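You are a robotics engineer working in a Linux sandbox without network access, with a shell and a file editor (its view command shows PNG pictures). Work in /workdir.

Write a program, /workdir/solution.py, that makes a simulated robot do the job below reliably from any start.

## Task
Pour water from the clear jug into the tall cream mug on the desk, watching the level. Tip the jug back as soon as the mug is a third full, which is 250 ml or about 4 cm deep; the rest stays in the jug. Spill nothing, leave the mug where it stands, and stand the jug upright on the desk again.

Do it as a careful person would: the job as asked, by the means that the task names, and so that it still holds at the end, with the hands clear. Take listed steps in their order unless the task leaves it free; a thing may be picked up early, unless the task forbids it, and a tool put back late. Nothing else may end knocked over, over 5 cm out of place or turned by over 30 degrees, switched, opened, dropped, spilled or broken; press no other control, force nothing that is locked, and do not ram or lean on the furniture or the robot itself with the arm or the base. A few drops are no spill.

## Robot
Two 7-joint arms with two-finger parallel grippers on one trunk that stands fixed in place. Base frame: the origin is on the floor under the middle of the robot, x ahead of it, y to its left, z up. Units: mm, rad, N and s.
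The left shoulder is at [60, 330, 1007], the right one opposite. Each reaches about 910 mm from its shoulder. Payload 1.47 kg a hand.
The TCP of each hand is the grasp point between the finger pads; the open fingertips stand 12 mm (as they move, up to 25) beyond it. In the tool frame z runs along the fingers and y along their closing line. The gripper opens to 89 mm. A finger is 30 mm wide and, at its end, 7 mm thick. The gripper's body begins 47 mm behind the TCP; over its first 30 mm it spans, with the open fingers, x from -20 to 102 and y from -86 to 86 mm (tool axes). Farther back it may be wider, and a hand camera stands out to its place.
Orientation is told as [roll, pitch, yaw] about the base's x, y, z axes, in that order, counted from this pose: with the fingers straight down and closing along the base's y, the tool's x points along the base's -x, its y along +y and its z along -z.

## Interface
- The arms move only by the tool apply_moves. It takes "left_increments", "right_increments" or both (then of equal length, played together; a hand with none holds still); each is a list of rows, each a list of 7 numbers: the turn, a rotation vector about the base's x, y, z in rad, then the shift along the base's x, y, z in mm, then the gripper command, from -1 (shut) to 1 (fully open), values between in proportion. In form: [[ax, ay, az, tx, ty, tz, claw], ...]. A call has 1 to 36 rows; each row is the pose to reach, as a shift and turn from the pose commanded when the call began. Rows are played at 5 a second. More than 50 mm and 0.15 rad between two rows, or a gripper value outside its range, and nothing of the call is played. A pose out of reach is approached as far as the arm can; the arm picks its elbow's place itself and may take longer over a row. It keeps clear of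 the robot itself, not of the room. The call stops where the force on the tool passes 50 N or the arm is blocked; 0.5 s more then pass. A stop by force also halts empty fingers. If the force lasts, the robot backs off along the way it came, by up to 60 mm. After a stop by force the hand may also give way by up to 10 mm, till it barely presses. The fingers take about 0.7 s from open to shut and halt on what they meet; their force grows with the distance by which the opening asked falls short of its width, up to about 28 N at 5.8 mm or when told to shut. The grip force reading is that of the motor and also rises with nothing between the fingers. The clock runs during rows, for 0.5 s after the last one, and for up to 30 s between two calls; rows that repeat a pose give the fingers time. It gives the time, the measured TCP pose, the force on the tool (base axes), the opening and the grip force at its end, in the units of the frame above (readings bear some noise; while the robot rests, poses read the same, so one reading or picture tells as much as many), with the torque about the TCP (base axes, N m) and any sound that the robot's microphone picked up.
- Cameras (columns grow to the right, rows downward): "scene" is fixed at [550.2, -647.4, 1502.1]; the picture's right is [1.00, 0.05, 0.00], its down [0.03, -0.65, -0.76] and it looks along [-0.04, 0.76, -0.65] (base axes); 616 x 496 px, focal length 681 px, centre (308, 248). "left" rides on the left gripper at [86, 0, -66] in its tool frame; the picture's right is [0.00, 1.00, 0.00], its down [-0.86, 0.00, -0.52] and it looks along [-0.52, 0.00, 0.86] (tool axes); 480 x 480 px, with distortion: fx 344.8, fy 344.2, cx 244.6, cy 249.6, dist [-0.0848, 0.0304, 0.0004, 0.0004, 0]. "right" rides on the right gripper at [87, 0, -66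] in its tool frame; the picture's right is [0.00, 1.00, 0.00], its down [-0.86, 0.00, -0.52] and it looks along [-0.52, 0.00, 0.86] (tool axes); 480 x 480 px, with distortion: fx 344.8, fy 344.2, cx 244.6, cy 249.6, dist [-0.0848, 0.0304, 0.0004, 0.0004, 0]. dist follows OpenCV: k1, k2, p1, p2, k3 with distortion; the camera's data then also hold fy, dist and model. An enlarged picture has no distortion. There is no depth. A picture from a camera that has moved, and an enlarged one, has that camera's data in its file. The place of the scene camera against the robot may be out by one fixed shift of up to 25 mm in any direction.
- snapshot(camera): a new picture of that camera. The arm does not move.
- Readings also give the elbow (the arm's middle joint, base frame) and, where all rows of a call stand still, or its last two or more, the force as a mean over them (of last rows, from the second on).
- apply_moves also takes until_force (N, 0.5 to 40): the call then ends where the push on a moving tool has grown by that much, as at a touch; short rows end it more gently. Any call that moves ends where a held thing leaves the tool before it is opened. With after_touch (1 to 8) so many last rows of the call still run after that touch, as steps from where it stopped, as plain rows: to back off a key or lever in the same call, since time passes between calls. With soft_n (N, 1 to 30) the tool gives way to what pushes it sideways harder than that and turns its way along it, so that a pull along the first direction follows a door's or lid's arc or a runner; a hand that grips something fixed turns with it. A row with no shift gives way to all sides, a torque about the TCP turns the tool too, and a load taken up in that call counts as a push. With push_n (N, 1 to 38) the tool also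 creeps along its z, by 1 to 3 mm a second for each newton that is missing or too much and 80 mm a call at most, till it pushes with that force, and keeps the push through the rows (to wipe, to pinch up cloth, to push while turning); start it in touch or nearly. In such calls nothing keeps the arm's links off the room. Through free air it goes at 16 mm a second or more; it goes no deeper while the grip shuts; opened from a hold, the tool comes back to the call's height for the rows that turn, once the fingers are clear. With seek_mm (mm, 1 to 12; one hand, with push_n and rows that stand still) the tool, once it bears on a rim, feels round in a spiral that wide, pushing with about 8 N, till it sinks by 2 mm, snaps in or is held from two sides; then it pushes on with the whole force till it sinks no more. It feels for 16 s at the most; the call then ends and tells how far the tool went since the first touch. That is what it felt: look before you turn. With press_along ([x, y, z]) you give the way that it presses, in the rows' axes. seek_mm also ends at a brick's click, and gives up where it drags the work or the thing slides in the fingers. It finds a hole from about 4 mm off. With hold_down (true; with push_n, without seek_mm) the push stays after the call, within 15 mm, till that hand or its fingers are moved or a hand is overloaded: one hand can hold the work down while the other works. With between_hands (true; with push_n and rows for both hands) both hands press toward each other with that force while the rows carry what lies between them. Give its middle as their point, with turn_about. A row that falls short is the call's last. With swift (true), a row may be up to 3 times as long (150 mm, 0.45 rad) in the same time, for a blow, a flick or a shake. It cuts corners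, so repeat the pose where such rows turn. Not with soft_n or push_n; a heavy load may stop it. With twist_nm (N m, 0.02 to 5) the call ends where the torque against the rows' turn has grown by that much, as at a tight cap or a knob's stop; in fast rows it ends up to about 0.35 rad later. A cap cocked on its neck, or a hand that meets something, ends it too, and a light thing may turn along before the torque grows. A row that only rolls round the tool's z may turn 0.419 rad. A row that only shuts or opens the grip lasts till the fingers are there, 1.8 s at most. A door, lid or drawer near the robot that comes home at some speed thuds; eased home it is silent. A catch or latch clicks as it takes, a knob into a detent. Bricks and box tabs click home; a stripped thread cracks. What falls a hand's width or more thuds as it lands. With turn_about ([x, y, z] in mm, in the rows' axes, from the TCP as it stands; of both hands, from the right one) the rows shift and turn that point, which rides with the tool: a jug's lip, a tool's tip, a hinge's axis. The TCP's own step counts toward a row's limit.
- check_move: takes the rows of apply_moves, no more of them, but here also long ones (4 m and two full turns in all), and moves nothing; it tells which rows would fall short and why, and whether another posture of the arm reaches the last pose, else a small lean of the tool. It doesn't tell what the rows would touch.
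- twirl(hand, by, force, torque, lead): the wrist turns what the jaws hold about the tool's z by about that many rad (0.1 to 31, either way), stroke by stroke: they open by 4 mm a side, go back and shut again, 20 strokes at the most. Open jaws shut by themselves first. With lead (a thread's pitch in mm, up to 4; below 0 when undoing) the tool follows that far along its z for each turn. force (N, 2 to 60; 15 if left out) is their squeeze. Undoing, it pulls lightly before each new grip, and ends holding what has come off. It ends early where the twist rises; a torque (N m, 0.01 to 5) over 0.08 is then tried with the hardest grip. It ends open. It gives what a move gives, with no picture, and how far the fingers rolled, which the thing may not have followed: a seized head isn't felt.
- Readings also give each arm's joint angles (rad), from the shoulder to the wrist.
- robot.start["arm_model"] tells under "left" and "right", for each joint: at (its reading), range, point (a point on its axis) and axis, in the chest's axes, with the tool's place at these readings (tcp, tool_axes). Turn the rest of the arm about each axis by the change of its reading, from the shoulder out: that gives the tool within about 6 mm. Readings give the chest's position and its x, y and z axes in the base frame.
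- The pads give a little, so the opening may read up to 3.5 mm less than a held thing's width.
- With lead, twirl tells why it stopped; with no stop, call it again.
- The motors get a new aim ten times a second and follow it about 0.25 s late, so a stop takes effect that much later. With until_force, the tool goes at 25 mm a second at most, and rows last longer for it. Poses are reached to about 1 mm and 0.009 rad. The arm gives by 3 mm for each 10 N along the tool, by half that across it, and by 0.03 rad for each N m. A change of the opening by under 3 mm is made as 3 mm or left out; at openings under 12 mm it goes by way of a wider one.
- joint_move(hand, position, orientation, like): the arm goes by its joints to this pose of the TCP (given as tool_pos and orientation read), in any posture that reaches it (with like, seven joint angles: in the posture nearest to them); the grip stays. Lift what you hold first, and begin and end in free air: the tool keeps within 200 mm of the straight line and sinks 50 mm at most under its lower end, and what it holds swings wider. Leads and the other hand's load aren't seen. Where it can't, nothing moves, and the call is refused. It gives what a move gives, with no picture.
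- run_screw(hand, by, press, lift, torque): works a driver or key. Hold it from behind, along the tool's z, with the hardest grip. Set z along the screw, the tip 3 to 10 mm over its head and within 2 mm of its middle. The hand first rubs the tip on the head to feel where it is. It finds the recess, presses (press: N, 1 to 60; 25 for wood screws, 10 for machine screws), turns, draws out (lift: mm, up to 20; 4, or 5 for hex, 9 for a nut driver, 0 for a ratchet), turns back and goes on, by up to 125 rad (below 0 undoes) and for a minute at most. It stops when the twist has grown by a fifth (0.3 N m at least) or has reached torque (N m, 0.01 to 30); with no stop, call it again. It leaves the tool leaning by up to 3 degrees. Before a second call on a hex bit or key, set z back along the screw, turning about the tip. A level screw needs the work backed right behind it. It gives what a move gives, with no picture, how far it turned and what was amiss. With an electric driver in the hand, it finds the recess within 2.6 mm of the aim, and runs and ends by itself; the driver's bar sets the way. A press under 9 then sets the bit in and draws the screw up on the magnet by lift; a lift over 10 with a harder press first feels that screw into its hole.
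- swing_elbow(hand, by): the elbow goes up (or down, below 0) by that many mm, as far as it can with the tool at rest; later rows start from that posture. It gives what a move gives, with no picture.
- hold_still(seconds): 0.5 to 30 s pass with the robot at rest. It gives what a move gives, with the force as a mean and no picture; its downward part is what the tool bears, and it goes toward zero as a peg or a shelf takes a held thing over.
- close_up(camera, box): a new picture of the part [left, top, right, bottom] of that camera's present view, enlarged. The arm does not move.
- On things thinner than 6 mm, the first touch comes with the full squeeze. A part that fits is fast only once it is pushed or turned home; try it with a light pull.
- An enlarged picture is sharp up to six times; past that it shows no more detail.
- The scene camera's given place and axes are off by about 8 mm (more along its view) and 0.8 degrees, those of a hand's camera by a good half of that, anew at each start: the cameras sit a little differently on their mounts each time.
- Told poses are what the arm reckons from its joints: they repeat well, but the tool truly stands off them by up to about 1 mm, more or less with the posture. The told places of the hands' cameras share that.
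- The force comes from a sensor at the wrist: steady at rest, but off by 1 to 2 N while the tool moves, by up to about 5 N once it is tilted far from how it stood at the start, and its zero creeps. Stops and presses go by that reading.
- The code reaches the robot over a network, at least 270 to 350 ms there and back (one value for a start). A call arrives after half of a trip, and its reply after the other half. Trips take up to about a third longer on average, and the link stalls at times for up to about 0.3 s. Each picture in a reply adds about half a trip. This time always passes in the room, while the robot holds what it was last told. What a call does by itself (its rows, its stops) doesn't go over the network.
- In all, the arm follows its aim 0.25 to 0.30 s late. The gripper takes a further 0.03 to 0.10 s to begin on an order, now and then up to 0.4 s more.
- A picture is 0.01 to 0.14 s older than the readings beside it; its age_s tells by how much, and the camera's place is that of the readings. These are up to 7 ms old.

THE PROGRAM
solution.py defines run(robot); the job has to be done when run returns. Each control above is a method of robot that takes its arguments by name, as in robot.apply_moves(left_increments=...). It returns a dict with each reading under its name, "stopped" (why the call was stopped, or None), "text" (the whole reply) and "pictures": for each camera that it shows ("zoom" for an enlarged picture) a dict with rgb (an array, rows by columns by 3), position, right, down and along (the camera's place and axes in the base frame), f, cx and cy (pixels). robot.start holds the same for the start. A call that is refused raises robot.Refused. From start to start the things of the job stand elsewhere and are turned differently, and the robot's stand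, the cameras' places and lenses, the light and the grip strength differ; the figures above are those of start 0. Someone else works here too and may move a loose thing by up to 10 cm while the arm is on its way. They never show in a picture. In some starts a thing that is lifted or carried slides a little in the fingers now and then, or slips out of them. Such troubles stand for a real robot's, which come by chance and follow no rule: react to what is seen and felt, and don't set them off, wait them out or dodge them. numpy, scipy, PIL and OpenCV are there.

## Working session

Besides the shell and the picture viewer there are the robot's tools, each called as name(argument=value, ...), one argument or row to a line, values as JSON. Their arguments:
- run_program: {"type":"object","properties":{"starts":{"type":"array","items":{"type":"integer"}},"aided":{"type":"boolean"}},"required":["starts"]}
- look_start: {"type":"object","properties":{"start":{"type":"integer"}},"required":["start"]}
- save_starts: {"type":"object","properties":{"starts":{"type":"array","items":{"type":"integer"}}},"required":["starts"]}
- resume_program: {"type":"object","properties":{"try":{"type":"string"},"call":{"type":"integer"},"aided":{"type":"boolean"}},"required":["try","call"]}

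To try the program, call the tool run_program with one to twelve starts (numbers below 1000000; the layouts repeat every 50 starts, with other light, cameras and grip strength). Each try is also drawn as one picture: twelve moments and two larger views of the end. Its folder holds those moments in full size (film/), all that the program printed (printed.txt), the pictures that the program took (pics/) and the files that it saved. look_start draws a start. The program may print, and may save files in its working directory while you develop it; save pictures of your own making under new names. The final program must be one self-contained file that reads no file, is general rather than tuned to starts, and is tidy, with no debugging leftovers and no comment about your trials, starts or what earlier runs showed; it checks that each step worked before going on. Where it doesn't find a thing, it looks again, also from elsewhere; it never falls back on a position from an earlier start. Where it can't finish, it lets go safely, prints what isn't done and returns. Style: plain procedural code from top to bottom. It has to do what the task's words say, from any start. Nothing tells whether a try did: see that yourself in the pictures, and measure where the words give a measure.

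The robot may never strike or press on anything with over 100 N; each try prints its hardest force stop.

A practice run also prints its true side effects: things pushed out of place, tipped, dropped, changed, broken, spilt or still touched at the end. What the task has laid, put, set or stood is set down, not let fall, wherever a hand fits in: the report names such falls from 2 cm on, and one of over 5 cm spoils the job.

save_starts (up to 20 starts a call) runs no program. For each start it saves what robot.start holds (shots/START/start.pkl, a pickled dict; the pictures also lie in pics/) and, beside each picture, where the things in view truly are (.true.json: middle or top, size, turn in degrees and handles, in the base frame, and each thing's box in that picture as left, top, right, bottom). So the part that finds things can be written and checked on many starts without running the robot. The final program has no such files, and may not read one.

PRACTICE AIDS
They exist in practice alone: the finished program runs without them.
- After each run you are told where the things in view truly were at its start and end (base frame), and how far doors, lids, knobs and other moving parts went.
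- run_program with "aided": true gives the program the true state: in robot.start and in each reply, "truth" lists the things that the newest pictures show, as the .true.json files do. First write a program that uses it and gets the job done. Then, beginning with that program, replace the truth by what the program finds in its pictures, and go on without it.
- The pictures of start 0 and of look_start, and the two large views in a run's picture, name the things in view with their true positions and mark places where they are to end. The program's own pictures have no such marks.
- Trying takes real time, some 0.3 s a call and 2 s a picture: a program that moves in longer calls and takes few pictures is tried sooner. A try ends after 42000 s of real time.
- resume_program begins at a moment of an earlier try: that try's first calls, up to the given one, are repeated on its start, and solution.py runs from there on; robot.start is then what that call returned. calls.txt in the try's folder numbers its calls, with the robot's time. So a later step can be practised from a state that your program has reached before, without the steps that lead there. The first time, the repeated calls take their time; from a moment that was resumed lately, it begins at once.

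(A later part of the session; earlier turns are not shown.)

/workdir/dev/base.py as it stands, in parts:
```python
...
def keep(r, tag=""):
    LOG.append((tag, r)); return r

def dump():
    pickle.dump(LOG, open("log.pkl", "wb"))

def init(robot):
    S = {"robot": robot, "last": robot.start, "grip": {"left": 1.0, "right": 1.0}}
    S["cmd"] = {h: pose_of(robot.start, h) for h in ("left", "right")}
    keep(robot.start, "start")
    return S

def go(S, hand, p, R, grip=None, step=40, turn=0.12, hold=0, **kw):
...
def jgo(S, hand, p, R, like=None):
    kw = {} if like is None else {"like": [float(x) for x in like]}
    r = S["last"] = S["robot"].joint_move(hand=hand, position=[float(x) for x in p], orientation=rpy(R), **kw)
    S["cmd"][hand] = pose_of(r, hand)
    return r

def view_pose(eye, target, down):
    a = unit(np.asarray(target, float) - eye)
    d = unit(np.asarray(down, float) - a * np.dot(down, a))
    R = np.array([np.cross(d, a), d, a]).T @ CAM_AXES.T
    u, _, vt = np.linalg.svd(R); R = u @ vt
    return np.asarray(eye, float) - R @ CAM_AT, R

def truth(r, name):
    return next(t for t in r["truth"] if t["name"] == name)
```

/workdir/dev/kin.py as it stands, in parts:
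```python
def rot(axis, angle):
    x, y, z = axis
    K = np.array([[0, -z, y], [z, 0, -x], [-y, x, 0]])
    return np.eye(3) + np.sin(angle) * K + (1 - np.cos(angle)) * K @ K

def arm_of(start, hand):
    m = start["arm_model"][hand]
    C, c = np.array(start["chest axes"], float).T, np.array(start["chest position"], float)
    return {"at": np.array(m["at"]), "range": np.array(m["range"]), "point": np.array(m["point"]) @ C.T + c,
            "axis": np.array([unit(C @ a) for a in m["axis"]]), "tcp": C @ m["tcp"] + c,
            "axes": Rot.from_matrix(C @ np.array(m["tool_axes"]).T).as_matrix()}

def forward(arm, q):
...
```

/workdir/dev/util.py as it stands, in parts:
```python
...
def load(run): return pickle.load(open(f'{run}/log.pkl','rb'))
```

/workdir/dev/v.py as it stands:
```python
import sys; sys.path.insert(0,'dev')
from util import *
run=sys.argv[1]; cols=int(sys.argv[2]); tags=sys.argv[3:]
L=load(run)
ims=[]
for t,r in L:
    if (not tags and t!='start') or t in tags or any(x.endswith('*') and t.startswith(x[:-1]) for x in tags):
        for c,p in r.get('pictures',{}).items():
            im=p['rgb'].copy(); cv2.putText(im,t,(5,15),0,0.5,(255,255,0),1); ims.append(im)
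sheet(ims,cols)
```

```bash
cd /workdir && cat dev/e4.py && cat dev/e5.py && cat tab.py && python3 tab.py | head -40
```

```text
import warnings; warnings.simplefilter("ignore")
X, Y, Z = np.eye(3)
def show(r, h, tag=""):
    t = [x for x in r.get("truth", []) if "jug" in x["name"]]
    p, R = pose_of(r, h)
    s = ""
    if t:
        t = t[0]; s = "tilt %d tool %.1f handle_in_tool %s centre %s" % (t["tilt"], np.degrees(np.arctan2(-R[2,1], R[2,0])), (R.T @ (np.array(t["handles"][0]) - p)).round(0), (R.T @ (np.array(t["centre"]) - p)).round(0))
    print(tag, r["time"], "F", r[h + "_ft_force"], "M", r[h + "_moment"], "w", r[h + "_grip_width"], s[:60], np.round(r[h + "_joint angles"], 1)[3:6])

def path(S, hand, poses, **kw):
    p0, Ra = S["cmd"][hand]
    rows = [[float(x) for x in list(Rot.from_matrix(R @ Ra.T).as_rotvec()) + list(p - p0) + [S["grip"][hand]]] for p, R in poses]
    r = S["last"] = S["robot"].apply_moves(**{hand + "_increments": rows}, **kw)
    S["cmd"][hand] = poses[-1]
    if r["stopped"]: print("STOPPED", r["stopped"]); S["cmd"][hand] = pose_of(r, hand)
    if "reach" in r["text"]: print([l for l in r["text"].split("\n") if "reach" in l], r[hand + "_joint angles"]); dump(); raise SystemExit
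    return r

def run(robot):
    S = init(robot); h = "right"; sg = -1; w = "left"
    arm = arm_of(robot.start, h)
    jug = truth(robot.start, "water jug"); a = np.radians(jug["yaw"]); Rj = rot(Z, a)
    o = np.array(jug["centre"]) - 26.5 * Rj[:, 0]; o[2] = 740
    mug = truth(robot.start, "mug"); m = np.array(mug["centre"]) - 20 * rot(Z, np.radians(mug["yaw"]))[:, 0]; m[2] = 875
    G = rot(Y, np.radians(8)) @ rot(X, np.radians(10 * sg)) @ np.array([Z, np.cross(-Y * sg, Z), -Y * sg]).T
    g = np.array([105.5, 0, 128])
    def tool(o, Rj): return o + Rj @ g, Rj @ G
    p, R = tool(o, Rj); print(R.round(2))
    for hand, q in ((h, [0, -0.15, 0, 1.65, 0, 1.45, 0]), (w, [0, -0.15, 0, 1.65, 0, 1.45, 0]), (h, [0, -0.17, 0, 2.55, 0, -0.65, 0])):
        hp, hR, _, _ = forward(arm_of(robot.start, hand), q); print(hp, hR[:, 2])
        r = jgo(S, hand, hp, hR, q); print(r[hand + "_joint angles"])
    r = go(S, h, p - 70 * R[:, 2] + 120 * Z, R, grip=0.0); show(r, h)
    r = go(S, h, p - 70 * R[:, 2], R, grip=0.0); show(r, h)
    keep(robot.snapshot(camera=h), "pre")
    r = go(S, h, p, R, step=15, hold=3); show(r, h)
    r = go(S, h, p, R, grip=-1, hold=3); show(r, h, "shut")
    foot = np.array([-54, 0, 4.0])
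    def tipped(t):
        Q = Rj @ rot(Y, -t); return o + Rj @ (foot - 4 * t * X) - Q @ foot, Q
    for t0 in range(0, 48, 8):
        r = path(S, h, [tool(*tipped(np.radians(t0 + k))) for k in (2, 4, 6, 8, 8, 8)]); show(r, h, "tip%d" % (t0 + 8))
    p, R = S["cmd"][h]
    for z in (5, 10, 30):
        r = go(S, h, p + z * Z, R, step=4, hold=3); show(r, h, "lift%d" % z)
    keep(robot.snapshot(camera="scene"), "lift")
    r = go(S, h, p + 170 * Z, R, step=20, hold=3); show(r, h, "up")
    lip = np.array([-61, 0, 210.0]); Rp = rot(Z, np.radians(-85))
    def pouring(t, up=0):
        Q = Rp @ rot(Y, -t); return tool(m + Rp[:, 0] * 15 + (25 + up) * Z - Q @ lip, Q)
    r = go(S, h, *pouring(np.radians(48), 140), step=20); show(r, h, "over")
    r = go(S, h, *pouring(np.radians(55), 20), step=20); show(r, h, "low"); print(r[h + "_joint angles"])
    eye = m + 300 * np.array([-0.3, 0.42, 0.85])
    pv, Rv = view_pose(eye, m - 30 * Z, [-0.3, 0.42, -1])
    r = go(S, w, pv, Rv); print(r[w + "_joint angles"])
    keep(robot.snapshot(camera=w), "w")
    for t in list(range(58, 68, 3)) + list(range(68, 85)):
        r = path(S, h, [pouring(np.radians(t))] * 5); show(r, h, "pour%d" % t); keep(r, "r%d" % t)
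        z = keep(robot.close_up(camera=w, box=[140, 150, 340, 350]), "p%d" % t)
        pass
        s = [l for l in r["text"].split("\n") if "sound" in l or "hear" in l]
        if s: print(s)
    print(truth(z, "mug"))
    for t in (78, 72, 66, 60, 55):
        r = path(S, h, [pouring(np.radians(t))] * 3); show(r, h, "back%d" % t)
    r = robot.hold_still(seconds=2); show(r, h)
    keep(robot.snapshot(camera=w), "w2")
    dump()
import warnings; warnings.simplefilter("ignore")
X, Y, Z = np.eye(3)
def watch(hand, target, dist, elev, swing=0.0):
    sh = np.array([60, 330 if hand == "left" else -330, 1007.0])
    a = np.arctan2(*(sh - target)[1::-1]) + swing
    back = np.array([np.cos(a), np.sin(a), 0])
    eye = target + dist * (np.cos(elev) * back + np.sin(elev) * Z)
    return view_pose(eye, target, back)

def run(robot):
    S = init(robot)
    for h, t in (("left", [690, 200, 850]), ("right", [660, -150, 850])):
        p, R = watch(h, np.array(t, float), 560, np.radians(78))
        r = jgo(S, h, p, R, [0, 0.4, 0, 1.5, 0, 1.0, 0]); print(p.round(0), r[h + "_joint angles"], r["stopped"])
    for h in ("left", "right"):
        keep(robot.snapshot(camera=h), "survey_" + h)
    jug = truth(robot.start, "water jug"); c = np.array(jug["centre"]); c[2] = 950
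    mug = truth(robot.start, "mug"); m = np.array(mug["centre"]); m[2] = 875
    r = go(S, "left", *watch("left", m, 320, np.radians(60))); print(r["left_joint angles"])
    r = go(S, "right", *watch("right", c, 280, np.radians(72))); print(r["right_joint angles"])
    keep(robot.snapshot(camera="right"), "jug")
    keep(robot.close_up(camera="right", box=[115, 120, 375, 380]), "jugz")
    keep(robot.close_up(camera="left", box=[125, 130, 365, 370]), "mugz")
    dump()
import pickle,json,glob,sys
import numpy as np
for s in sorted(int(x.split('/')[1]) for x in glob.glob('shots/*')):
    d=pickle.load(open(f'shots/{s}/start.pkl','rb'))
    T={}
    for c in ('scene','left','right'):
        try:
            for t in json.load(open(f'shots/{s}/pics/000_{c}.true.json'))['things']:
                T.setdefault(t['name'],[t,''])[1]+=c[0]
        except Exception as e: pass
    print(s,'L',d['left_tool_pos'],'R',d['right_tool_pos'],'cam',d['pictures']['scene']['position'],d['pictures']['scene']['along'].round(2))
    for n,(t,c) in T.items():
        print('    ',n,t['centre'],t['size'],t['yaw'],t['foot_top_z'],t.get('handles'),c)
0 L [385.2, 68.4, 1135.0] R [332.0, -206.1, 1117.9] cam [ 550.2 -647.4 1502.1] [-0.04  0.76 -0.65]
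     water jug [693.0, -190.0, 845.0] [175.0, 119.0, 210.0] 74.0 [740.0, 950.0] [[715.0, -112.0, 874.0]] slr
     mug [691.0, -10.0, 808.0] [141.0, 101.0, 135.0] 167.0 [740.0, 875.0] [[629.0, 5.0, 817.0]] slr
1 L [387.6, 253.1, 1157.0] R [464.6, -651.3, 1153.5] cam [ 737.3   33.2 1991.5] [-0.15  0.09 -0.98]
     water jug [726.0, -159.0, 845.0] [175.0, 119.0, 210.0] -67.0 [740.0, 950.0] [[757.0, -233.0, 874.0]] slr
     mug [816.0, 290.0, 808.0] [141.0, 101.0, 135.0] 84.0 [740.0, 875.0] [[822.0, 353.0, 817.0]] slr
2 L [373.4, 118.3, 1197.7] R [320.2, -633.9, 1125.2] cam [ 465.9 -140.  1875.6] [ 0.01  0.09 -1.  ]
     water jug [632.0, -227.0, 845.0] [175.0, 119.0, 210.0] 83.0 [740.0, 950.0] [[642.0, -147.0, 874.0]] slr
     mug [557.0, 84.0, 808.0] [141.0, 101.0, 135.0] -87.0 [740.0, 875.0] [[560.0, 21.0, 817.0]] slr
3 L [359.5, 155.3, 1168.6] R [327.8, -627.8, 1108.0] cam [ 724.9 -736.9 1727.4] [-0.33  0.59 -0.74]
     water jug [689.0, -219.0, 845.0] [175.0, 119.0, 210.0] 110.0 [740.0, 950.0] [[661.0, -144.0, 874.0]] slr
     mug [679.0, 96.0, 808.0] [141.0, 101.0, 135.0] -140.0 [740.0, 875.0] [[630.0, 56.0, 817.0]] slr
4 L [370.2, 127.5, 1215.4] R [355.5, -164.8, 1174.5] cam [ 856.  -453.1 1603.2] [-0.43  0.52 -0.74]
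     water jug [673.0, -204.0, 845.0] [175.0, 119.0, 210.0] 163.0 [740.0, 950.0] [[596.0, -181.0, 874.0]] slr
     mug [639.0, 57.0, 808.0] [141.0, 101.0, 135.0] -70.0 [740.0, 875.0] [[661.0, -3.0, 817.0]] slr
5 L [323.8, 220.3, 1155.0] R [381.5, -87.3, 1125.3] cam [ 685.   -19.9 1808.4] [-0.2   0.2  -0.96]
     water jug [600.0, -135.0, 845.0] [175.0, 119.0, 210.0] -77.0 [740.0, 950.0] [[618.0, -214.0, 874.0]] slr
     mug [639.0, 330.0, 808.0] [141.0, 101.0, 135.0] -17.0 [740.0, 875.0] [[699.0, 311.0, 817.0]] slr
6 L [323.0, 220.9, 1152.7] R [377.8, -102.7, 1176.1] cam [ 666.7 -725.1 1821.2] [-0.08  0.71 -0.7 ]
     water jug [670.0, -43.0, 845.0] [175.0, 119.0, 210.0] 92.0 [740.0, 950.0] [[668.0, 37.0, 874.0]] slr
     mug [802.0, 234.0, 808.0] [141.0, 101.0, 135.0] 64.0 [740.0, 875.0] [[830.0, 291.0, 817.0]] slr
7 L [367.5, 135.7, 1109.6] R [327.4, -628.2, 1180.6] cam [ 934.5 -613.7 1766.7] [-0.49  0.41 -0.77]
     water jug [682.0, -277.0, 845.0] [175.0, 119.0, 210.0] 83.0 [740.0, 950.0] [[692.0, -197.0, 874.0]] slr
     mug [709.0, 178.0, 808.0] [141.0, 101.0, 135.0] 123.0 [740.0, 875.0] [[675.0, 231.0, 817.0]] slr
8 L [343.3, 188.2, 1208.5] R [363.3, -146.4, 1200.7] cam [ 662.9   52.6 1804.9] [-0.21  0.03 -0.98]
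     water jug [627.0, -152.0, 845.0] [175.0, 119.0, 210.0] -67.0 [740.0, 950.0] [[658.0, -226.0, 874.0]] slr
     mug [653.0, 281.0, 808.0] [141.0, 101.0, 135.0] 171.0 [740.0, 875.0] [[590.0, 291.0, 817.0]] slr
9 L [338.1, 197.6, 1152.9] R [378.0, -102.6, 1125.9] cam [ 801.7  154.2 1813.5] [-0.25 -0.05 -0.97]
     water jug [628.0, -129.0, 845.0] [175.0, 119.0, 210.0] -71.0 [740.0, 950.0] [[654.0, -205.0, 874.0]] slr
     mug [857.0, 203.0, 808.0] [141.0, 101.0, 135.0] -82.0 [740.0, 875.0] [[866.0, 140.0, 817.0]] slr
10 L [388.2, 345.9, 1149.0] R [382.8, -80.0, 1182.8] cam [ 806.8 -259.4 1643.6] [-0.37  0.55 -0.75]
     water jug [598.0, 98.0, 845.0] [175.0, 119.0, 210.0] 96.0 [740.0, 950.0] [[590.0, 178.0, 874.0]] slr
     mug [763.0, 278.0, 808.0] [141.0, 101.0, 135.0] -61.0 [740.0, 875.0] [[794.0, 223.0, 817.0]] slr
11 L [311.9, 236.3, 1200.0] R [381.4, -88.2, 1172.6] cam [ 685.1  375.7 1777.4] [-0.19 -0.25 -0.95]
     water jug [677.0, -39.0, 845.0] [175.0, 119.0, 210.0] -21.0 [740.0, 950.0] [[752.0, -68.0, 874.0]] slr
     mug [729.0, 325.0, 808.0] [141.0, 101.0, 135.0] -64.0 [740.0, 875.0] [[756.0, 268.0, 817.0]] slr
12 L [373.7, 117.5, 1168.7] R [330.6, -210.8, 1200.9] cam [ 620.   -91.7 1754.2] [-0.14  0.03 -0.99]
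     water jug [656.0, -207.0, 845.0] [175.0, 119.0, 210.0] 175.0 [740.0, 950.0] [[576.0, -199.0, 874.0]] slr
     mug [704.0, 38.0, 808.0] [141.0, 101.0, 135.0] -78.0 [740.0, 875.0] [[718.0, -24.0, 817.0]] slr
13 L [324.1, 219.8, 1143.2] R [384.9, -71.1, 1122.3] cam [ 813.7  285.2 1808.2] [-0.29 -0.15 -0.95]Exception ignored on flushing sys.stdout:
BrokenPipeError: [Errno 32] Broken pipe
```

```bash
cd /workdir && cat > dev/tab2.py <<'E'
import pickle,json,glob,sys
import numpy as np
def layouts():
    out={}
    for s in sorted(int(x.split('/')[1]) for x in glob.glob('shots/*')):
        T={}
        for c in ('scene','left','right'):
            try:
                for t in json.load(open(f'shots/{s}/pics/000_{c}.true.json'))['things']: T.setdefault(t['name'],t)
            except Exception as e: pass
        j,m=T['water jug'],T['mug']
        a,b=np.radians(j['yaw']),np.radians(m['yaw'])
        out[s]=(np.array(j['centre'][:2])-26.5*np.array([np.cos(a),np.sin(a)]),a,np.array(m['centre'][:2])-20*np.array([np.cos(b),np.sin(b)]),b)
    return out
if __name__=='__main__':
    for s,(j,a,m,b) in layouts().items():
        d=m-j
        print(s,'jug',j.round(0),round(np.degrees(a)),'mug',m.round(0),round(np.degrees(b)),'dist',round(np.linalg.norm(d)),'dir',round(np.degrees(np.arctan2(d[1],d[0]))), 'mugR',round(np.hypot(m[0]-60,m[1]+330)),'jugL',round(np.hypot(j[0]-60,j[1]-330)))
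E
python3 dev/tab2.py; python3 dev/v.py runs/010_start9 4; cat runs/009_start16/printed.txt | head -70
```

```text
0 jug [ 686. -215.] 74 mug [710. -14.] 167 dist 202 dir 83 mugR 723 jugL 830
1 jug [ 716. -135.] -67 mug [814. 270.] 84 dist 416 dir 76 mugR 964 jugL 804
2 jug [ 629. -253.] 83 mug [556. 104.] -87 dist 365 dir 102 mugR 659 jugL 815
3 jug [ 698. -244.] 110 mug [694. 109.] -140 dist 353 dir 91 mugR 771 jugL 858
4 jug [ 698. -212.] 163 mug [632.  76.] -70 dist 295 dir 103 mugR 701 jugL 837
5 jug [ 594. -109.] -77 mug [620. 336.] -17 dist 446 dir 87 mugR 870 jugL 691
6 jug [671. -69.] 92 mug [793. 216.] 64 dist 311 dir 67 mugR 914 jugL 730
7 jug [ 679. -303.] 83 mug [720. 161.] 123 dist 466 dir 85 mugR 823 jugL 885
8 jug [ 617. -128.] -67 mug [673. 278.] 171 dist 409 dir 82 mugR 863 jugL 721
9 jug [ 619. -104.] -71 mug [854. 223.] -82 dist 402 dir 54 mugR 968 jugL 708
10 jug [601.  72.] 96 mug [753. 295.] -61 dist 271 dir 56 mugR 934 jugL 599
11 jug [652. -30.] -21 mug [720. 343.] -64 dist 379 dir 80 mugR 943 jugL 693
12 jug [ 682. -209.] 175 mug [700.  58.] -78 dist 267 dir 86 mugR 748 jugL 824
13 jug [633. -13.] -97 mug [807. 316.] -41 dist 372 dir 62 mugR 988 jugL 668
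14 jug [604. -58.] 109 mug [683. 272.] 1 dist 339 dir 76 mugR 866 jugL 668
15 jug [627. -83.] 46 mug [583. 278.] -76 dist 364 dir 97 mugR 802 jugL 701
16 jug [ 637. -202.] -78 mug [647.   9.] 171 dist 211 dir 87 mugR 678 jugL 785
17 jug [644. -85.] -102 mug [683. 239.] 87 dist 326 dir 83 mugR 844 jugL 716
18 jug [ 689. -301.] -6 mug [741. 282.] 79 dist 586 dir 85 mugR 916 jugL 891
19 jug [ 695. -299.] -138 mug [700. 242.] -98 dist 541 dir 89 mugR 858 jugL 894
20 jug [ 705. -160.] 46 mug [700. 265.] -138 dist 425 dir 91 mugR 874 jugL 810
21 jug [ 539. -168.] -42 mug [794. 331.] 165 dist 560 dir 63 mugR 988 jugL 691
22 jug [ 543. -107.] 10 mug [585.  72.] 20 dist 184 dir 77 mugR 661 jugL 651
23 jug [601.  -8.] -52 mug [762. 289.] 19 dist 339 dir 62 mugR 936 jugL 638
24 jug [ 625. -194.] 131 mug [578. 256.] -5 dist 452 dir 96 mugR 782 jugL 771
25 jug [ 745. -174.] 97 mug [858. 267.] -146 dist 456 dir 76 mugR 996 jugL 851
26 jug [ 647. -264.] 90 mug [634. -11.] 10 dist 252 dir 93 mugR 657 jugL 835
27 jug [703.  14.] -94 mug [768. 380.] 15 dist 371 dir 80 mugR 1002 jugL 716
28 jug [605. -68.] -103 mug [682. 170.] 171 dist 250 dir 72 mugR 798 jugL 675
29 jug [ 624. -242.] -51 mug [626. 310.] -145 dist 553 dir 90 mugR 855 jugL 804
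[[ 0.2   0.21  0.96]
 [-0.1  -0.97  0.23]
 [ 0.98 -0.14 -0.17]]
[ 525.83507876 -330.06171561 1178.31948121] [ 1.90421031e-01 -6.37142489e-05 -9.81702514e-01]
[0.07, -0.152, -0.063, 1.649, -0.012, 1.45, 0.01]
[ 525.87174589  329.90358525 1178.26350551] [ 1.90330106e-01 -6.48082614e-05 -9.81720147e-01]
[0.035, -0.15, -0.033, 1.651, -0.002, 1.449, 0.007]
[ 610.19877535 -330.02651689 1146.33431228] [ 9.87353577e-01  5.51802540e-05 -1.58533629e-01]
[1.086, -0.291, -0.899, 2.527, 0.372, -0.698, -0.487]
 12.6 F [-1.5, 5.5, 0.4] M [-0.17, 0.03, -0.86] w 43.9 tilt 0 tool 8.1 handle_in_tool [-111.   18.   90.] centre [- [ 2.7 -0.3 -1. ]
 14.0 F [-1.6, 5.3, 0.6] M [-0.16, 0.02, -0.82] w 43.9 tilt 0 tool 8.1 handle_in_tool [ 6.  1. 69.] centre [-33. -7 [ 2.6 -0.4 -1.2]
 17.0 F [-1.8, 5.2, 0.5] M [-0.16, -0.01, -0.82] w 43.9 tilt 0 tool 8.2 handle_in_tool [ 6.  0. -0.] centre [-34. -7 [ 2.3 -0.3 -1.1]
shut 19.1 F [-2.0, 7.7, 1.3] M [0.21, 0.1, -0.82] w 16.0 tilt 0 tool 8.9 handle_in_tool [ 5.  2. -0.] centre [-35. -7 [ 2.3 -0.3 -1.1]
tip8 21.1 F [-2.4, 7.4, -4.1] M [0.24, 0.11, -0.77] w 16.0 tilt 8 tool 0.7 handle_in_tool [ 4.  2. -0.] centre [-35. -7 [ 2.4 -0.2 -1.2]
tip16 23.2 F [-1.9, 6.9, -3.3] M [0.24, 0.09, -0.77] w 15.6 tilt 16 tool -7.4 handle_in_tool [ 5.  2. -1.] centre [-35.  [ 2.4 -0.1 -1.2]
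tip24 25.3 F [-1.9, 6.9, -5.1] M [0.05, 0.01, -0.82] w 15.6 tilt 25 tool -16.0 handle_in_tool [ 5.  3. -0.] centre [-36. [ 2.4  0.  -1.3]
tip32 27.4 F [-1.8, 6.8, -8.9] M [-0.2, -0.05, -0.79] w 15.6 tilt 33 tool -24.4 handle_in_tool [4. 2. 1.] centre [-37. -7 [ 2.4  0.1 -1.3]
tip40 29.4 F [-1.4, 5.1, -13.0] M [-0.56, -0.11, -0.79] w 15.6 tilt 43 tool -33.1 handle_in_tool [5. 2. 0.] centre [-37. -7 [ 2.4  0.2 -1.4]
tip48 31.5 F [-1.8, 2.4, -9.1] M [-0.02, -0.06, -0.69] w 15.6 tilt 49 tool -40.3 handle_in_tool [ 4.  2. -0.] centre [-38. [ 2.3  0.3 -1.4]
lift5 33.4 F [-1.5, 5.2, -13.3] M [-0.37, -0.16, -0.8] w 15.6 tilt 50 tool -40.8 handle_in_tool [ 4.  2. -0.] centre [-38. [ 2.3  0.3 -1.4]
lift10 35.2 F [-1.5, 5.1, -13.2] M [-0.38, -0.15, -0.8] w 15.6 tilt 50 tool -40.8 handle_in_tool [ 4.  2. -0.] centre [-37. [ 2.3  0.4 -1.4]
lift30 37.7 F [-1.4, 5.2, -13.2] M [-0.37, -0.14, -0.81] w 15.6 tilt 50 tool -40.8 handle_in_tool [4. 1. 0.] centre [-37. -7 [ 2.3  0.4 -1.3]
up 41.8 F [-1.4, 5.1, -13.2] M [-0.38, -0.16, -0.79] w 15.6 tilt 50 tool -40.9 handle_in_tool [ 4.  2. -0.] centre [-38. [ 2.3  0.7 -0.9]
over 43.1 F [-1.1, 5.4, -13.1] M [-0.37, -0.12, -0.75] w 15.6 tilt 50 tool -40.7 handle_in_tool [4. 3. 0.] centre [-37. -7 [ 2.1  0.8 -1. ]
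low 45.1 F [-1.3, 4.9, -13.7] M [-0.22, -0.18, -0.73] w 15.6 tilt 56 tool -47.4 handle_in_tool [ 4.  2. -0.] centre [-38. [ 2.1  0.6 -1.3]
[2.908, -0.707, -2.236, 2.145, 0.583, -1.309, -1.553]
[0.658, -0.133, -0.382, 2.311, 1.492, 0.536, -1.911]
pour58 51.3 F [-1.2, 5.0, -13.4] M [-0.14, -0.12, -0.76] w 15.6 tilt 60 tool -50.6 handle_in_tool [4. 2. 0.] centre [-38. -7 [ 2.1  0.6 -1.3]
pour61 53.7 F [-1.1, 5.0, -13.6] M [-0.07, -0.15, -0.75] w 15.6 tilt 62 tool -53.4 handle_in_tool [ 4.  2. -0.] centre [-38. [ 2.1  0.6 -1.3]
pour64 56.0 F [-1.2, 5.0, -13.7] M [-0.01, -0.15, -0.75] w 15.6 tilt 65 tool -56.3 handle_in_tool [ 3.  2. -0.] centre [-37. [ 2.1  0.6 -1.3]
pour67 58.4 F [-1.2, 5.1, -13.8] M [0.07, -0.16, -0.77] w 15.6 tilt 68 tool -59.4 handle_in_tool [4. 2. 0.] centre [-37. -7 [ 2.1  0.6 -1.3]
pour68 60.8 F [-1.2, 5.1, -13.6] M [0.08, -0.14, -0.77] w 15.6 tilt 69 tool -60.4 handle_in_tool [4. 2. 1.] centre [-38. -7 [ 2.1  0.6 -1.3]
pour69 63.2 F [-1.2, 4.9, -13.8] M [0.11, -0.15, -0.74] w 15.6 tilt 70 tool -61.4 handle_in_tool [4. 2. 0.] centre [-37. -7 [ 2.1  0.6 -1.3]
pour70 65.6 F [-1.1, 5.0, -13.7] M [0.13, -0.14, -0.75] w 15.6 tilt 71 tool -62.5 handle_in_tool [4. 2. 0.] centre [-37. -7 [ 2.1  0.6 -1.4]
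pour71 68.0 F [-1.1, 5.0, -13.7] M [0.16, -0.13, -0.76] w 15.6 tilt 72 tool -63.4 handle_in_tool [4. 2. 1.] centre [-37. -7 [ 2.1  0.7 -1.4]
pour72 70.3 F [-1.0, 5.0, -13.6] M [0.17, -0.16, -0.76] w 15.6 tilt 73 tool -64.5 handle_in_tool [4. 1. 0.] centre [-37. -7 [ 2.   0.7 -1.4]
pour73 72.6 F [-1.1, 5.1, -13.3] M [0.19, -0.13, -0.77] w 15.6 tilt 74 tool -65.5 handle_in_tool [4. 2. 0.] centre [-37. -7 [ 2.   0.7 -1.4]
pour74 75.0 F [-1.1, 5.1, -13.2] M [0.21, -0.14, -0.77] w 15.6 tilt 75 tool -66.3 handle_in_tool [4. 1. 0.] centre [-38. -7 [ 2.   0.7 -1.4]
pour75 77.4 F [-1.1, 5.1, -12.9] M [0.23, -0.14, -0.76] w 15.6 tilt 76 tool -67.4 handle_in_tool [ 4.  1. -0.] centre [-37. [ 2.   0.7 -1.4]
pour76 79.7 F [-1.0, 5.1, -12.6] M [0.24, -0.12, -0.77] w 15.6 tilt 77 tool -68.2 handle_in_tool [3. 2. 0.] centre [-38. -7 [ 2.   0.7 -1.4]
pour77 82.1 F [-1.2, 5.1, -12.4] M [0.26, -0.14, -0.78] w 15.6 tilt 78 tool -69.3 handle_in_tool [ 4.  1. -0.] centre [-37. [ 2.   0.7 -1.4]
pour78 84.4 F [-1.1, 5.1, -12.0] M [0.27, -0.13, -0.77] w 15.6 tilt 79 tool -70.2 handle_in_tool [4. 2. 0.] centre [-38. -7 [ 2.   0.7 -1.4]
pour79 86.8 F [-1.0, 5.0, -12.0] M [0.27, -0.15, -0.75] w 15.6 tilt 80 tool -71.3 handle_in_tool [4. 1. 1.] centre [-38. -7 [ 2.   0.7 -1.4]
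pour80 89.2 F [-1.2, 5.2, -11.6] M [0.29, -0.13, -0.78] w 15.6 tilt 81 tool -72.5 handle_in_tool [ 4.  2. -0.] centre [-37. [ 2.   0.7 -1.4]
pour81 91.5 F [-1.0, 4.9, -11.5] M [0.3, -0.15, -0.74] w 15.6 tilt 82 tool -73.3 handle_in_tool [ 4.  2. -0.] centre [-37. [ 2.   0.7 -1.4]
pour82 93.9 F [-1.1, 5.2, -11.2] M [0.3, -0.12, -0.79] w 15.6 tilt 83 tool -74.5 handle_in_tool [4. 2. 0.] centre [-37. -7 [ 2.   0.7 -1.4]
pour83 96.2 F [-1.0, 5.2, -11.0] M [0.31, -0.14, -0.78] w 15.6 tilt 84 tool -75.1 handle_in_tool [4. 1. 0.] centre [-36. -7 [ 1.9  0.7 -1.4]
pour84 98.6 F [-1.0, 5.2, -10.7] M [0.32, -0.12, -0.79] w 15.6 tilt 85 tool -76.3 handle_in_tool [4. 1. 1.] centre [-37. -7 [ 1.9  0.7 -1.4]
{'name': 'mug', 'centre': [627.0, 23.0, 808.0], 'size': [141.0, 101.0, 135.0], 'yaw': 167.0, 'tilt': 0, 'foot_top_z': [740.0, 875.0], 'handles': [[565.0, 38.0, 817.0]]}
back78 100.5 F [-1.0, 5.2, -10.6] M [0.23, -0.13, -0.78] w 15.6 tilt 79 tool -70.5 handle_in_tool [4. 1. 0.] centre [-37. -7 [ 2.   0.6 -1.4]
back72 102.1 F [-1.1, 5.1, -10.2] M [0.1, -0.1, -0.77] w 15.6 tilt 73 tool -64.6 handle_in_tool [4. 2. 1.] centre [-38. -7 [ 2.   0.6 -1.4]
back66 103.5 F [-1.1, 4.9, -10.4] M [0.0, -0.12, -0.74] w 15.6 tilt 68 tool -59.0 handle_in_tool [ 4.  2. -0.] centre [-37. [ 2.1  0.6 -1.4]
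back60 105.0 F [-1.3, 5.0, -10.4] M [-0.13, -0.15, -0.77] w 15.6 tilt 62 tool -52.9 handle_in_tool [ 4.  2. -0.] centre [-38. [ 2.1  0.5 -1.4]
back55 106.5 F [-1.0, 5.1, -10.3] M [-0.21, -0.14, -0.77] w 15.6 tilt 56 tool -47.6 handle_in_tool [ 4.  2. -0.] centre [-37. [ 2.1  0.5 -1.4]
 109.3 F [-1.0, 5.0, -10.4] M [-0.22, -0.14, -0.76] w 15.6 tilt 56 tool -47.6 handle_in_tool [ 4.  2. -0.] centre [-37. [ 2.1  0.5 -1.4]
```

View /workdir/pics/m.png

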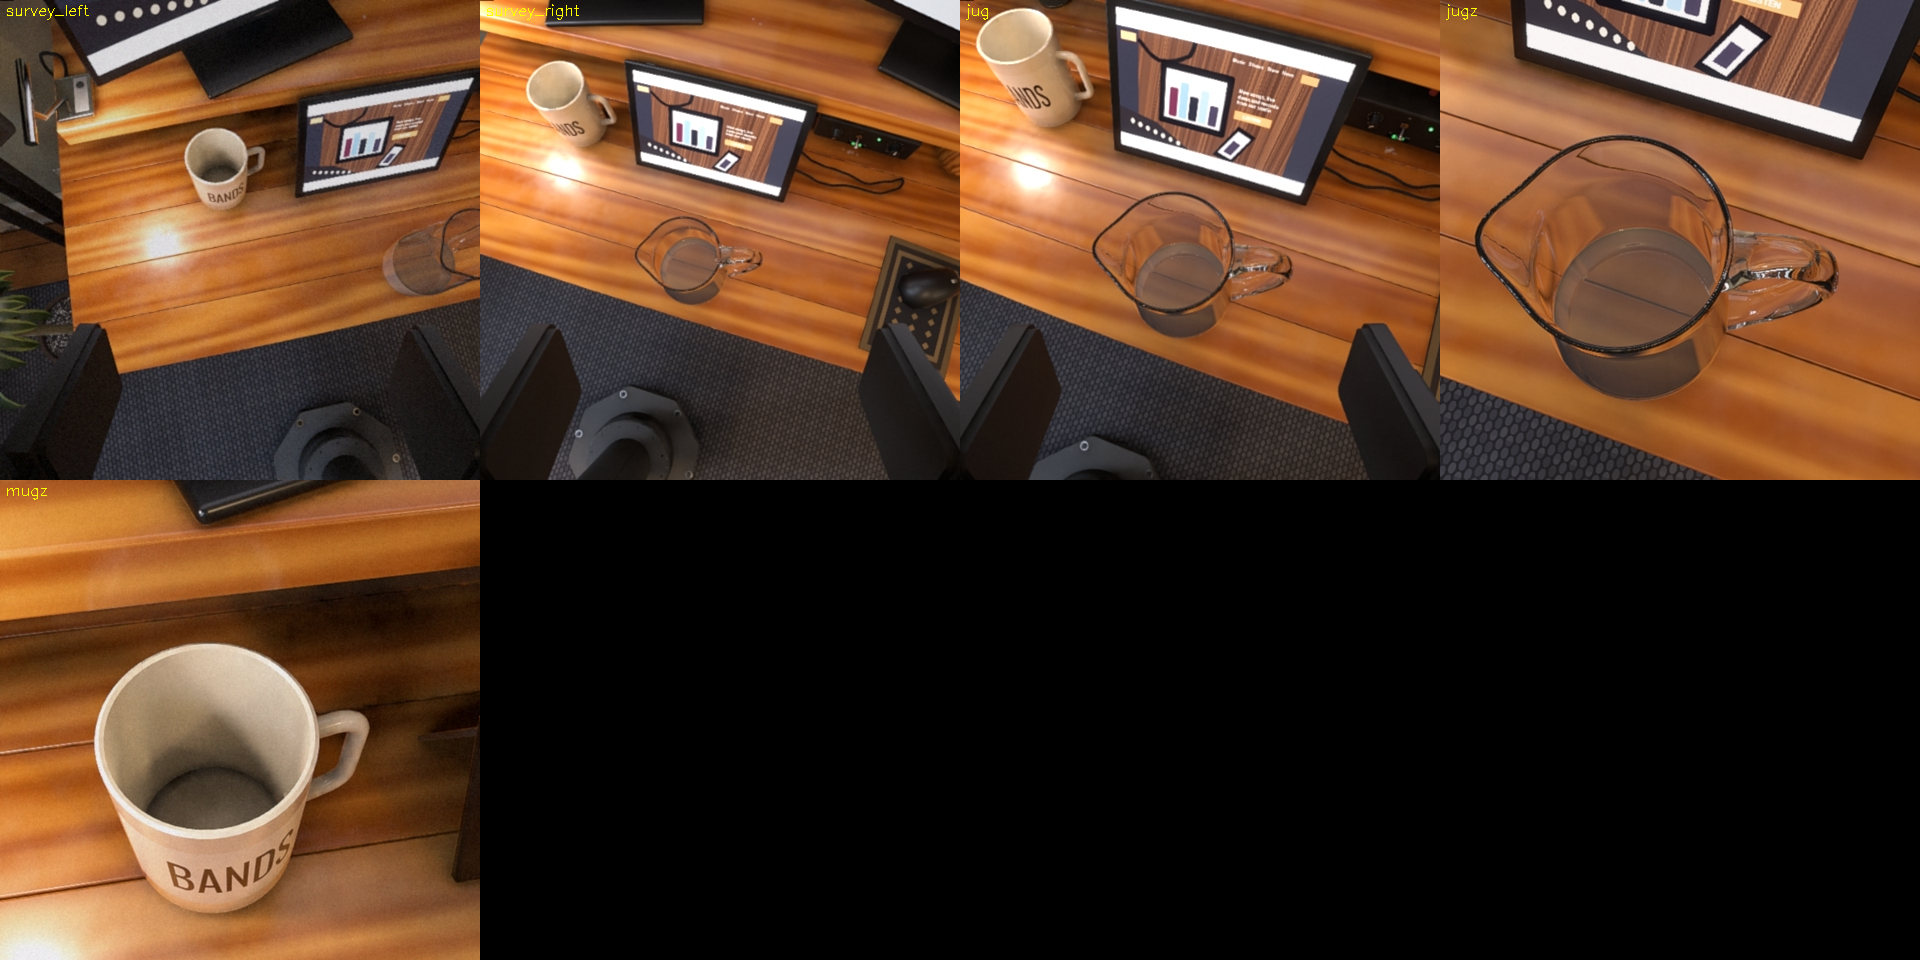

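```bash
cd /workdir && python3 - <<'E'
import pickle,numpy as np
exec(open('dev/base.py').read()); exec(open('dev/kin.py').read())
np.set_printoptions(precision=2,suppress=True)
d=pickle.load(open('shots/0/start.pkl','rb'))
for h in ('left','right'):
    a=arm_of(d,h); print(a['range'].T)
    p,R,P,A=forward(a,np.array([0,0,0,0,0,0,0.])); print(p,R,P,A,sep='\n')
    p,R,P,A=forward(a,np.array([0,0.4,0,1.5,0,1.0,0.])); print(p,R,P,sep='\n')
E
python3 dev/v.py runs/009_start16 6 w p58 p72 p73 p74 p75 p76 p78 p80 p82 p84 w2
```

```text
[[-3.05 -2.02 -3.05 -0.05 -3.05 -1.66 -3.05]
 [ 3.05  2.06  3.05  3.16  3.05  3.11  3.05]]
[ -41.13  329.92 1889.41]
[[-1.  0. -0.]
 [-0. -1. -0.]
 [-0. -0.  1.]]
[[  60.    330.   1007.  ]
 [  60.    330.   1007.  ]
 [  59.91  330.01 1299.96]
 [ 112.46  329.96 1300.05]
 [  34.99  330.03 1642.59]
 [  34.99  330.03 1642.59]
 [ -41.05  330.01 1739.61]]
[[ 0.  0. -1.]
 [-0.  1.  0.]
 [ 0. -0. -1.]
 [-0.  1. -0.]
 [ 0. -0. -1.]
 [-0.  1. -0.]
 [ 0.  0. -1.]]
[704.6  329.94 997.61]
[[ 0.97 -0.    0.24]
 [-0.   -1.   -0.  ]
 [ 0.24 -0.   -0.97]]
[[  60.    330.   1007.  ]
 [  60.    330.   1007.  ]
 [ 174.01  330.01 1276.87]
 [ 222.44  329.97 1256.48]
 [ 571.63  330.04 1219.05]
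 [ 571.63  330.04 1219.05]
 [ 668.68  330.03 1143.04]]
[[-3.05 -2.02 -3.05 -0.05 -3.05 -1.66 -3.05]
 [ 3.05  2.06  3.05  3.16  3.05  3.11  3.05]]
[ -41.   -330.11 1889.27]
[[-1.  0. -0.]
 [-0. -1. -0.]
 [-0. -0.  1.]]
[[  60.   -330.   1007.  ]
 [  60.   -330.   1007.  ]
 [  59.97 -329.96 1300.05]
 [ 112.47 -330.04 1299.99]
 [  34.96 -330.01 1642.55]
 [  34.96 -330.01 1642.55]
 [ -40.96 -330.04 1739.47]]
[[ 0.  0.  1.]
 [ 0.  1.  0.]
 [-0. -0.  1.]
 [-0.  1.  0.]
 [-0. -0.  1.]
 [-0.  1.  0.]
 [-0. -0.  1.]]
[ 704.43 -330.06  997.65]
[[ 0.97 -0.    0.24]
 [-0.   -1.   -0.  ]
 [ 0.24 -0.   -0.97]]
[[  60.   -330.   1007.  ]
 [  60.   -330.   1007.  ]
 [ 174.09 -329.96 1276.93]
 [ 222.43 -330.04 1256.43]
 [ 571.65 -329.99 1219.03]
 [ 571.65 -329.99 1219.03]
 [ 668.55 -330.01 1143.09]]
```

View /workdir/pics/m.png

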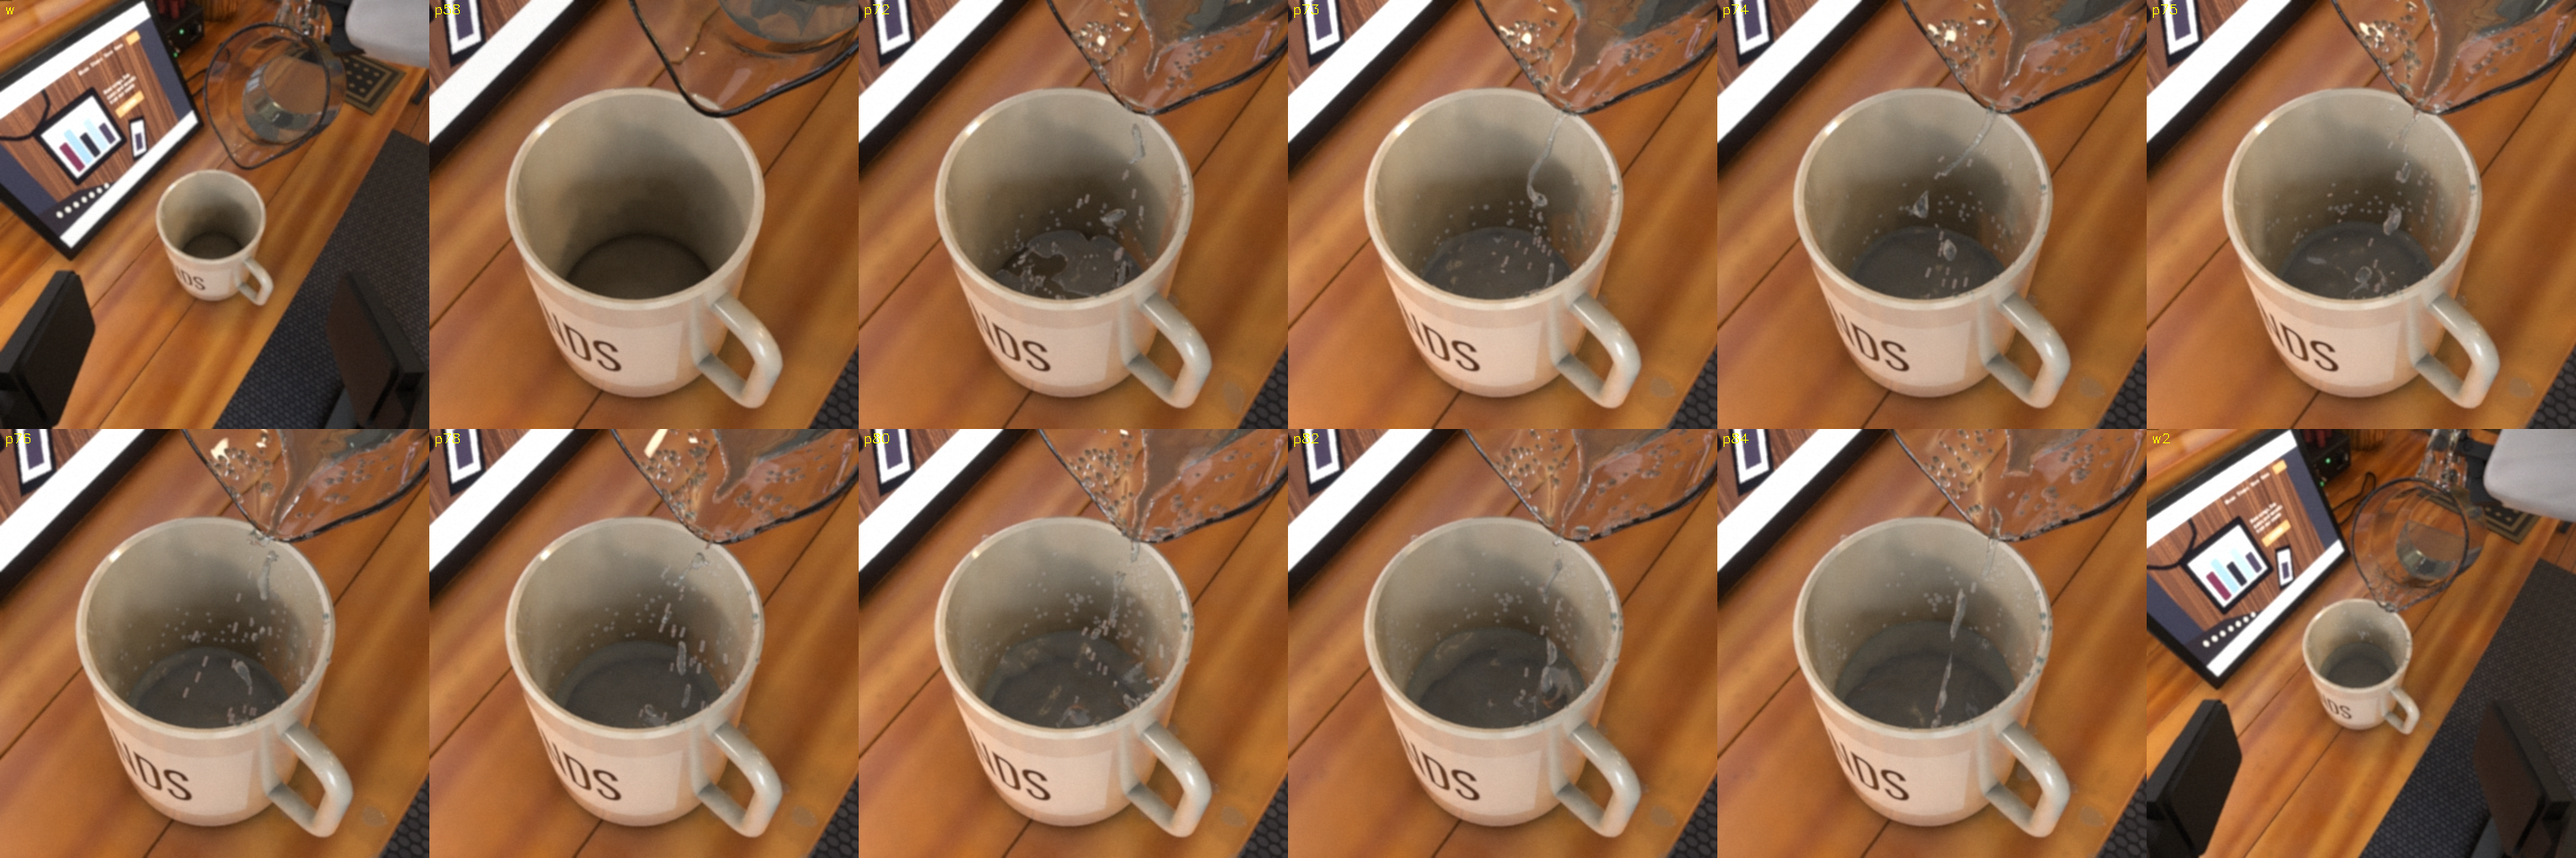

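```bash
cd /workdir && cat > dev/e6.py <<'E'
import warnings; warnings.simplefilter("ignore")
X, Y, Z = np.eye(3)
def watch(hand, target, dist, elev, swing=0.0):
    sh = np.array([60, 330 if hand == "left" else -330, 1007.0])
    a = np.arctan2(*(sh - target)[1::-1]) + swing
    back = np.array([np.cos(a), np.sin(a), 0])
    eye = target + dist * (np.cos(elev) * back + np.sin(elev) * Z)
    return view_pose(eye, target, back)
def jugpose(r):
    jug = truth(r, "water jug"); a = np.radians(jug["yaw"])
    o = np.array(jug["centre"]) - 26.5 * rot(Z, a)[:, 0]; o[2] = 740
    return o, a
def show(r, h, tag=""):
    t = [x for x in r.get("truth", []) if "jug" in x["name"]]
    s = ""
    if t: t = t[0]; s = "tilt %d yaw %d %s %s" % (t["tilt"], t["yaw"], t["centre"], t["foot_top_z"])
    print(tag, "F", r[h + "_ft_force"], "M", r[h + "_moment"], "w", r[h + "_grip_width"], s, np.round(r[h + "_joint angles"], 1))

def run(robot):
    S = init(robot); h = "right"
    for hh, t in (("left", [690, 200, 850]), ("right", [660, -150, 850])):
        p, R = watch(hh, np.array(t, float), 560, np.radians(78))
        r = jgo(S, hh, p, R, [0, 0.4, 0, 1.5, 0, 1.0, 0])
    go(S, "left", *view_pose(np.array([520, 200, 1200.]), [660, -220, 880], -Z))
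    for k, (az, lean, depth, turn, shift) in enumerate(((-20, 30, 16, 0, [-80, 0, 0]), (-20, 0, 26, -170, [0, 0, 0]))):
        o, a = jugpose(keep(robot.snapshot(camera="left"), "l%d" % k))
        phi = a + np.radians(100 if k else -50); n = rot(Z, phi)[:, 0]
        x = np.cross(n, Z); 
        if (x[0] < 0 and not k) or (k and x[1] < 0): x = -x
        R = np.array([x, np.cross(-Z, x), -Z]).T
        R = R @ rot(Y, np.radians(lean))
        p = o + 47.5 * n + (210 - depth) * Z
        print(R.round(2))
        r = go(S, h, p + 110 * Z, R, grip=0.0); show(r, h, "above")
        keep(robot.snapshot(camera=h), "above%d" % k)
        r = go(S, h, p, R, step=15, hold=2); show(r, h, "in")
        r = go(S, h, p, R, grip=-1, hold=3); show(r, h, "shut")
        keep(robot.close_up(camera="left", box=[120, 120, 360, 360]), "shut%d" % k)
        for z in (4, 8, 12, 16, 20):
            r = go(S, h, p + z * Z, R, step=2, hold=3); show(r, h, "lift%d" % z)
        keep(robot.close_up(camera="left", box=[120, 120, 360, 360]), "lift%d" % k)
        for q in range(1, 5):
            Q = rot(Z, np.radians(turn) * q / 4); p2 = o + Q @ (p - o) + np.array(shift) * q / 4
            r = go(S, h, p2 + 20 * Z, Q @ R, step=10, turn=0.08); show(r, h, "turn")
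        r = go(S, h, p2, Q @ R, step=3, hold=3); show(r, h, "down")
        r = go(S, h, p2, Q @ R, grip=0, hold=3); show(r, h, "open")
        r = go(S, h, p2 + 110 * Z, Q @ R); show(r, h, "up")
    keep(robot.snapshot(camera="left"), "end")
    dump()
E
cat dev/base.py dev/kin.py dev/e6.py > solution.py
```

```text
(no output)
```

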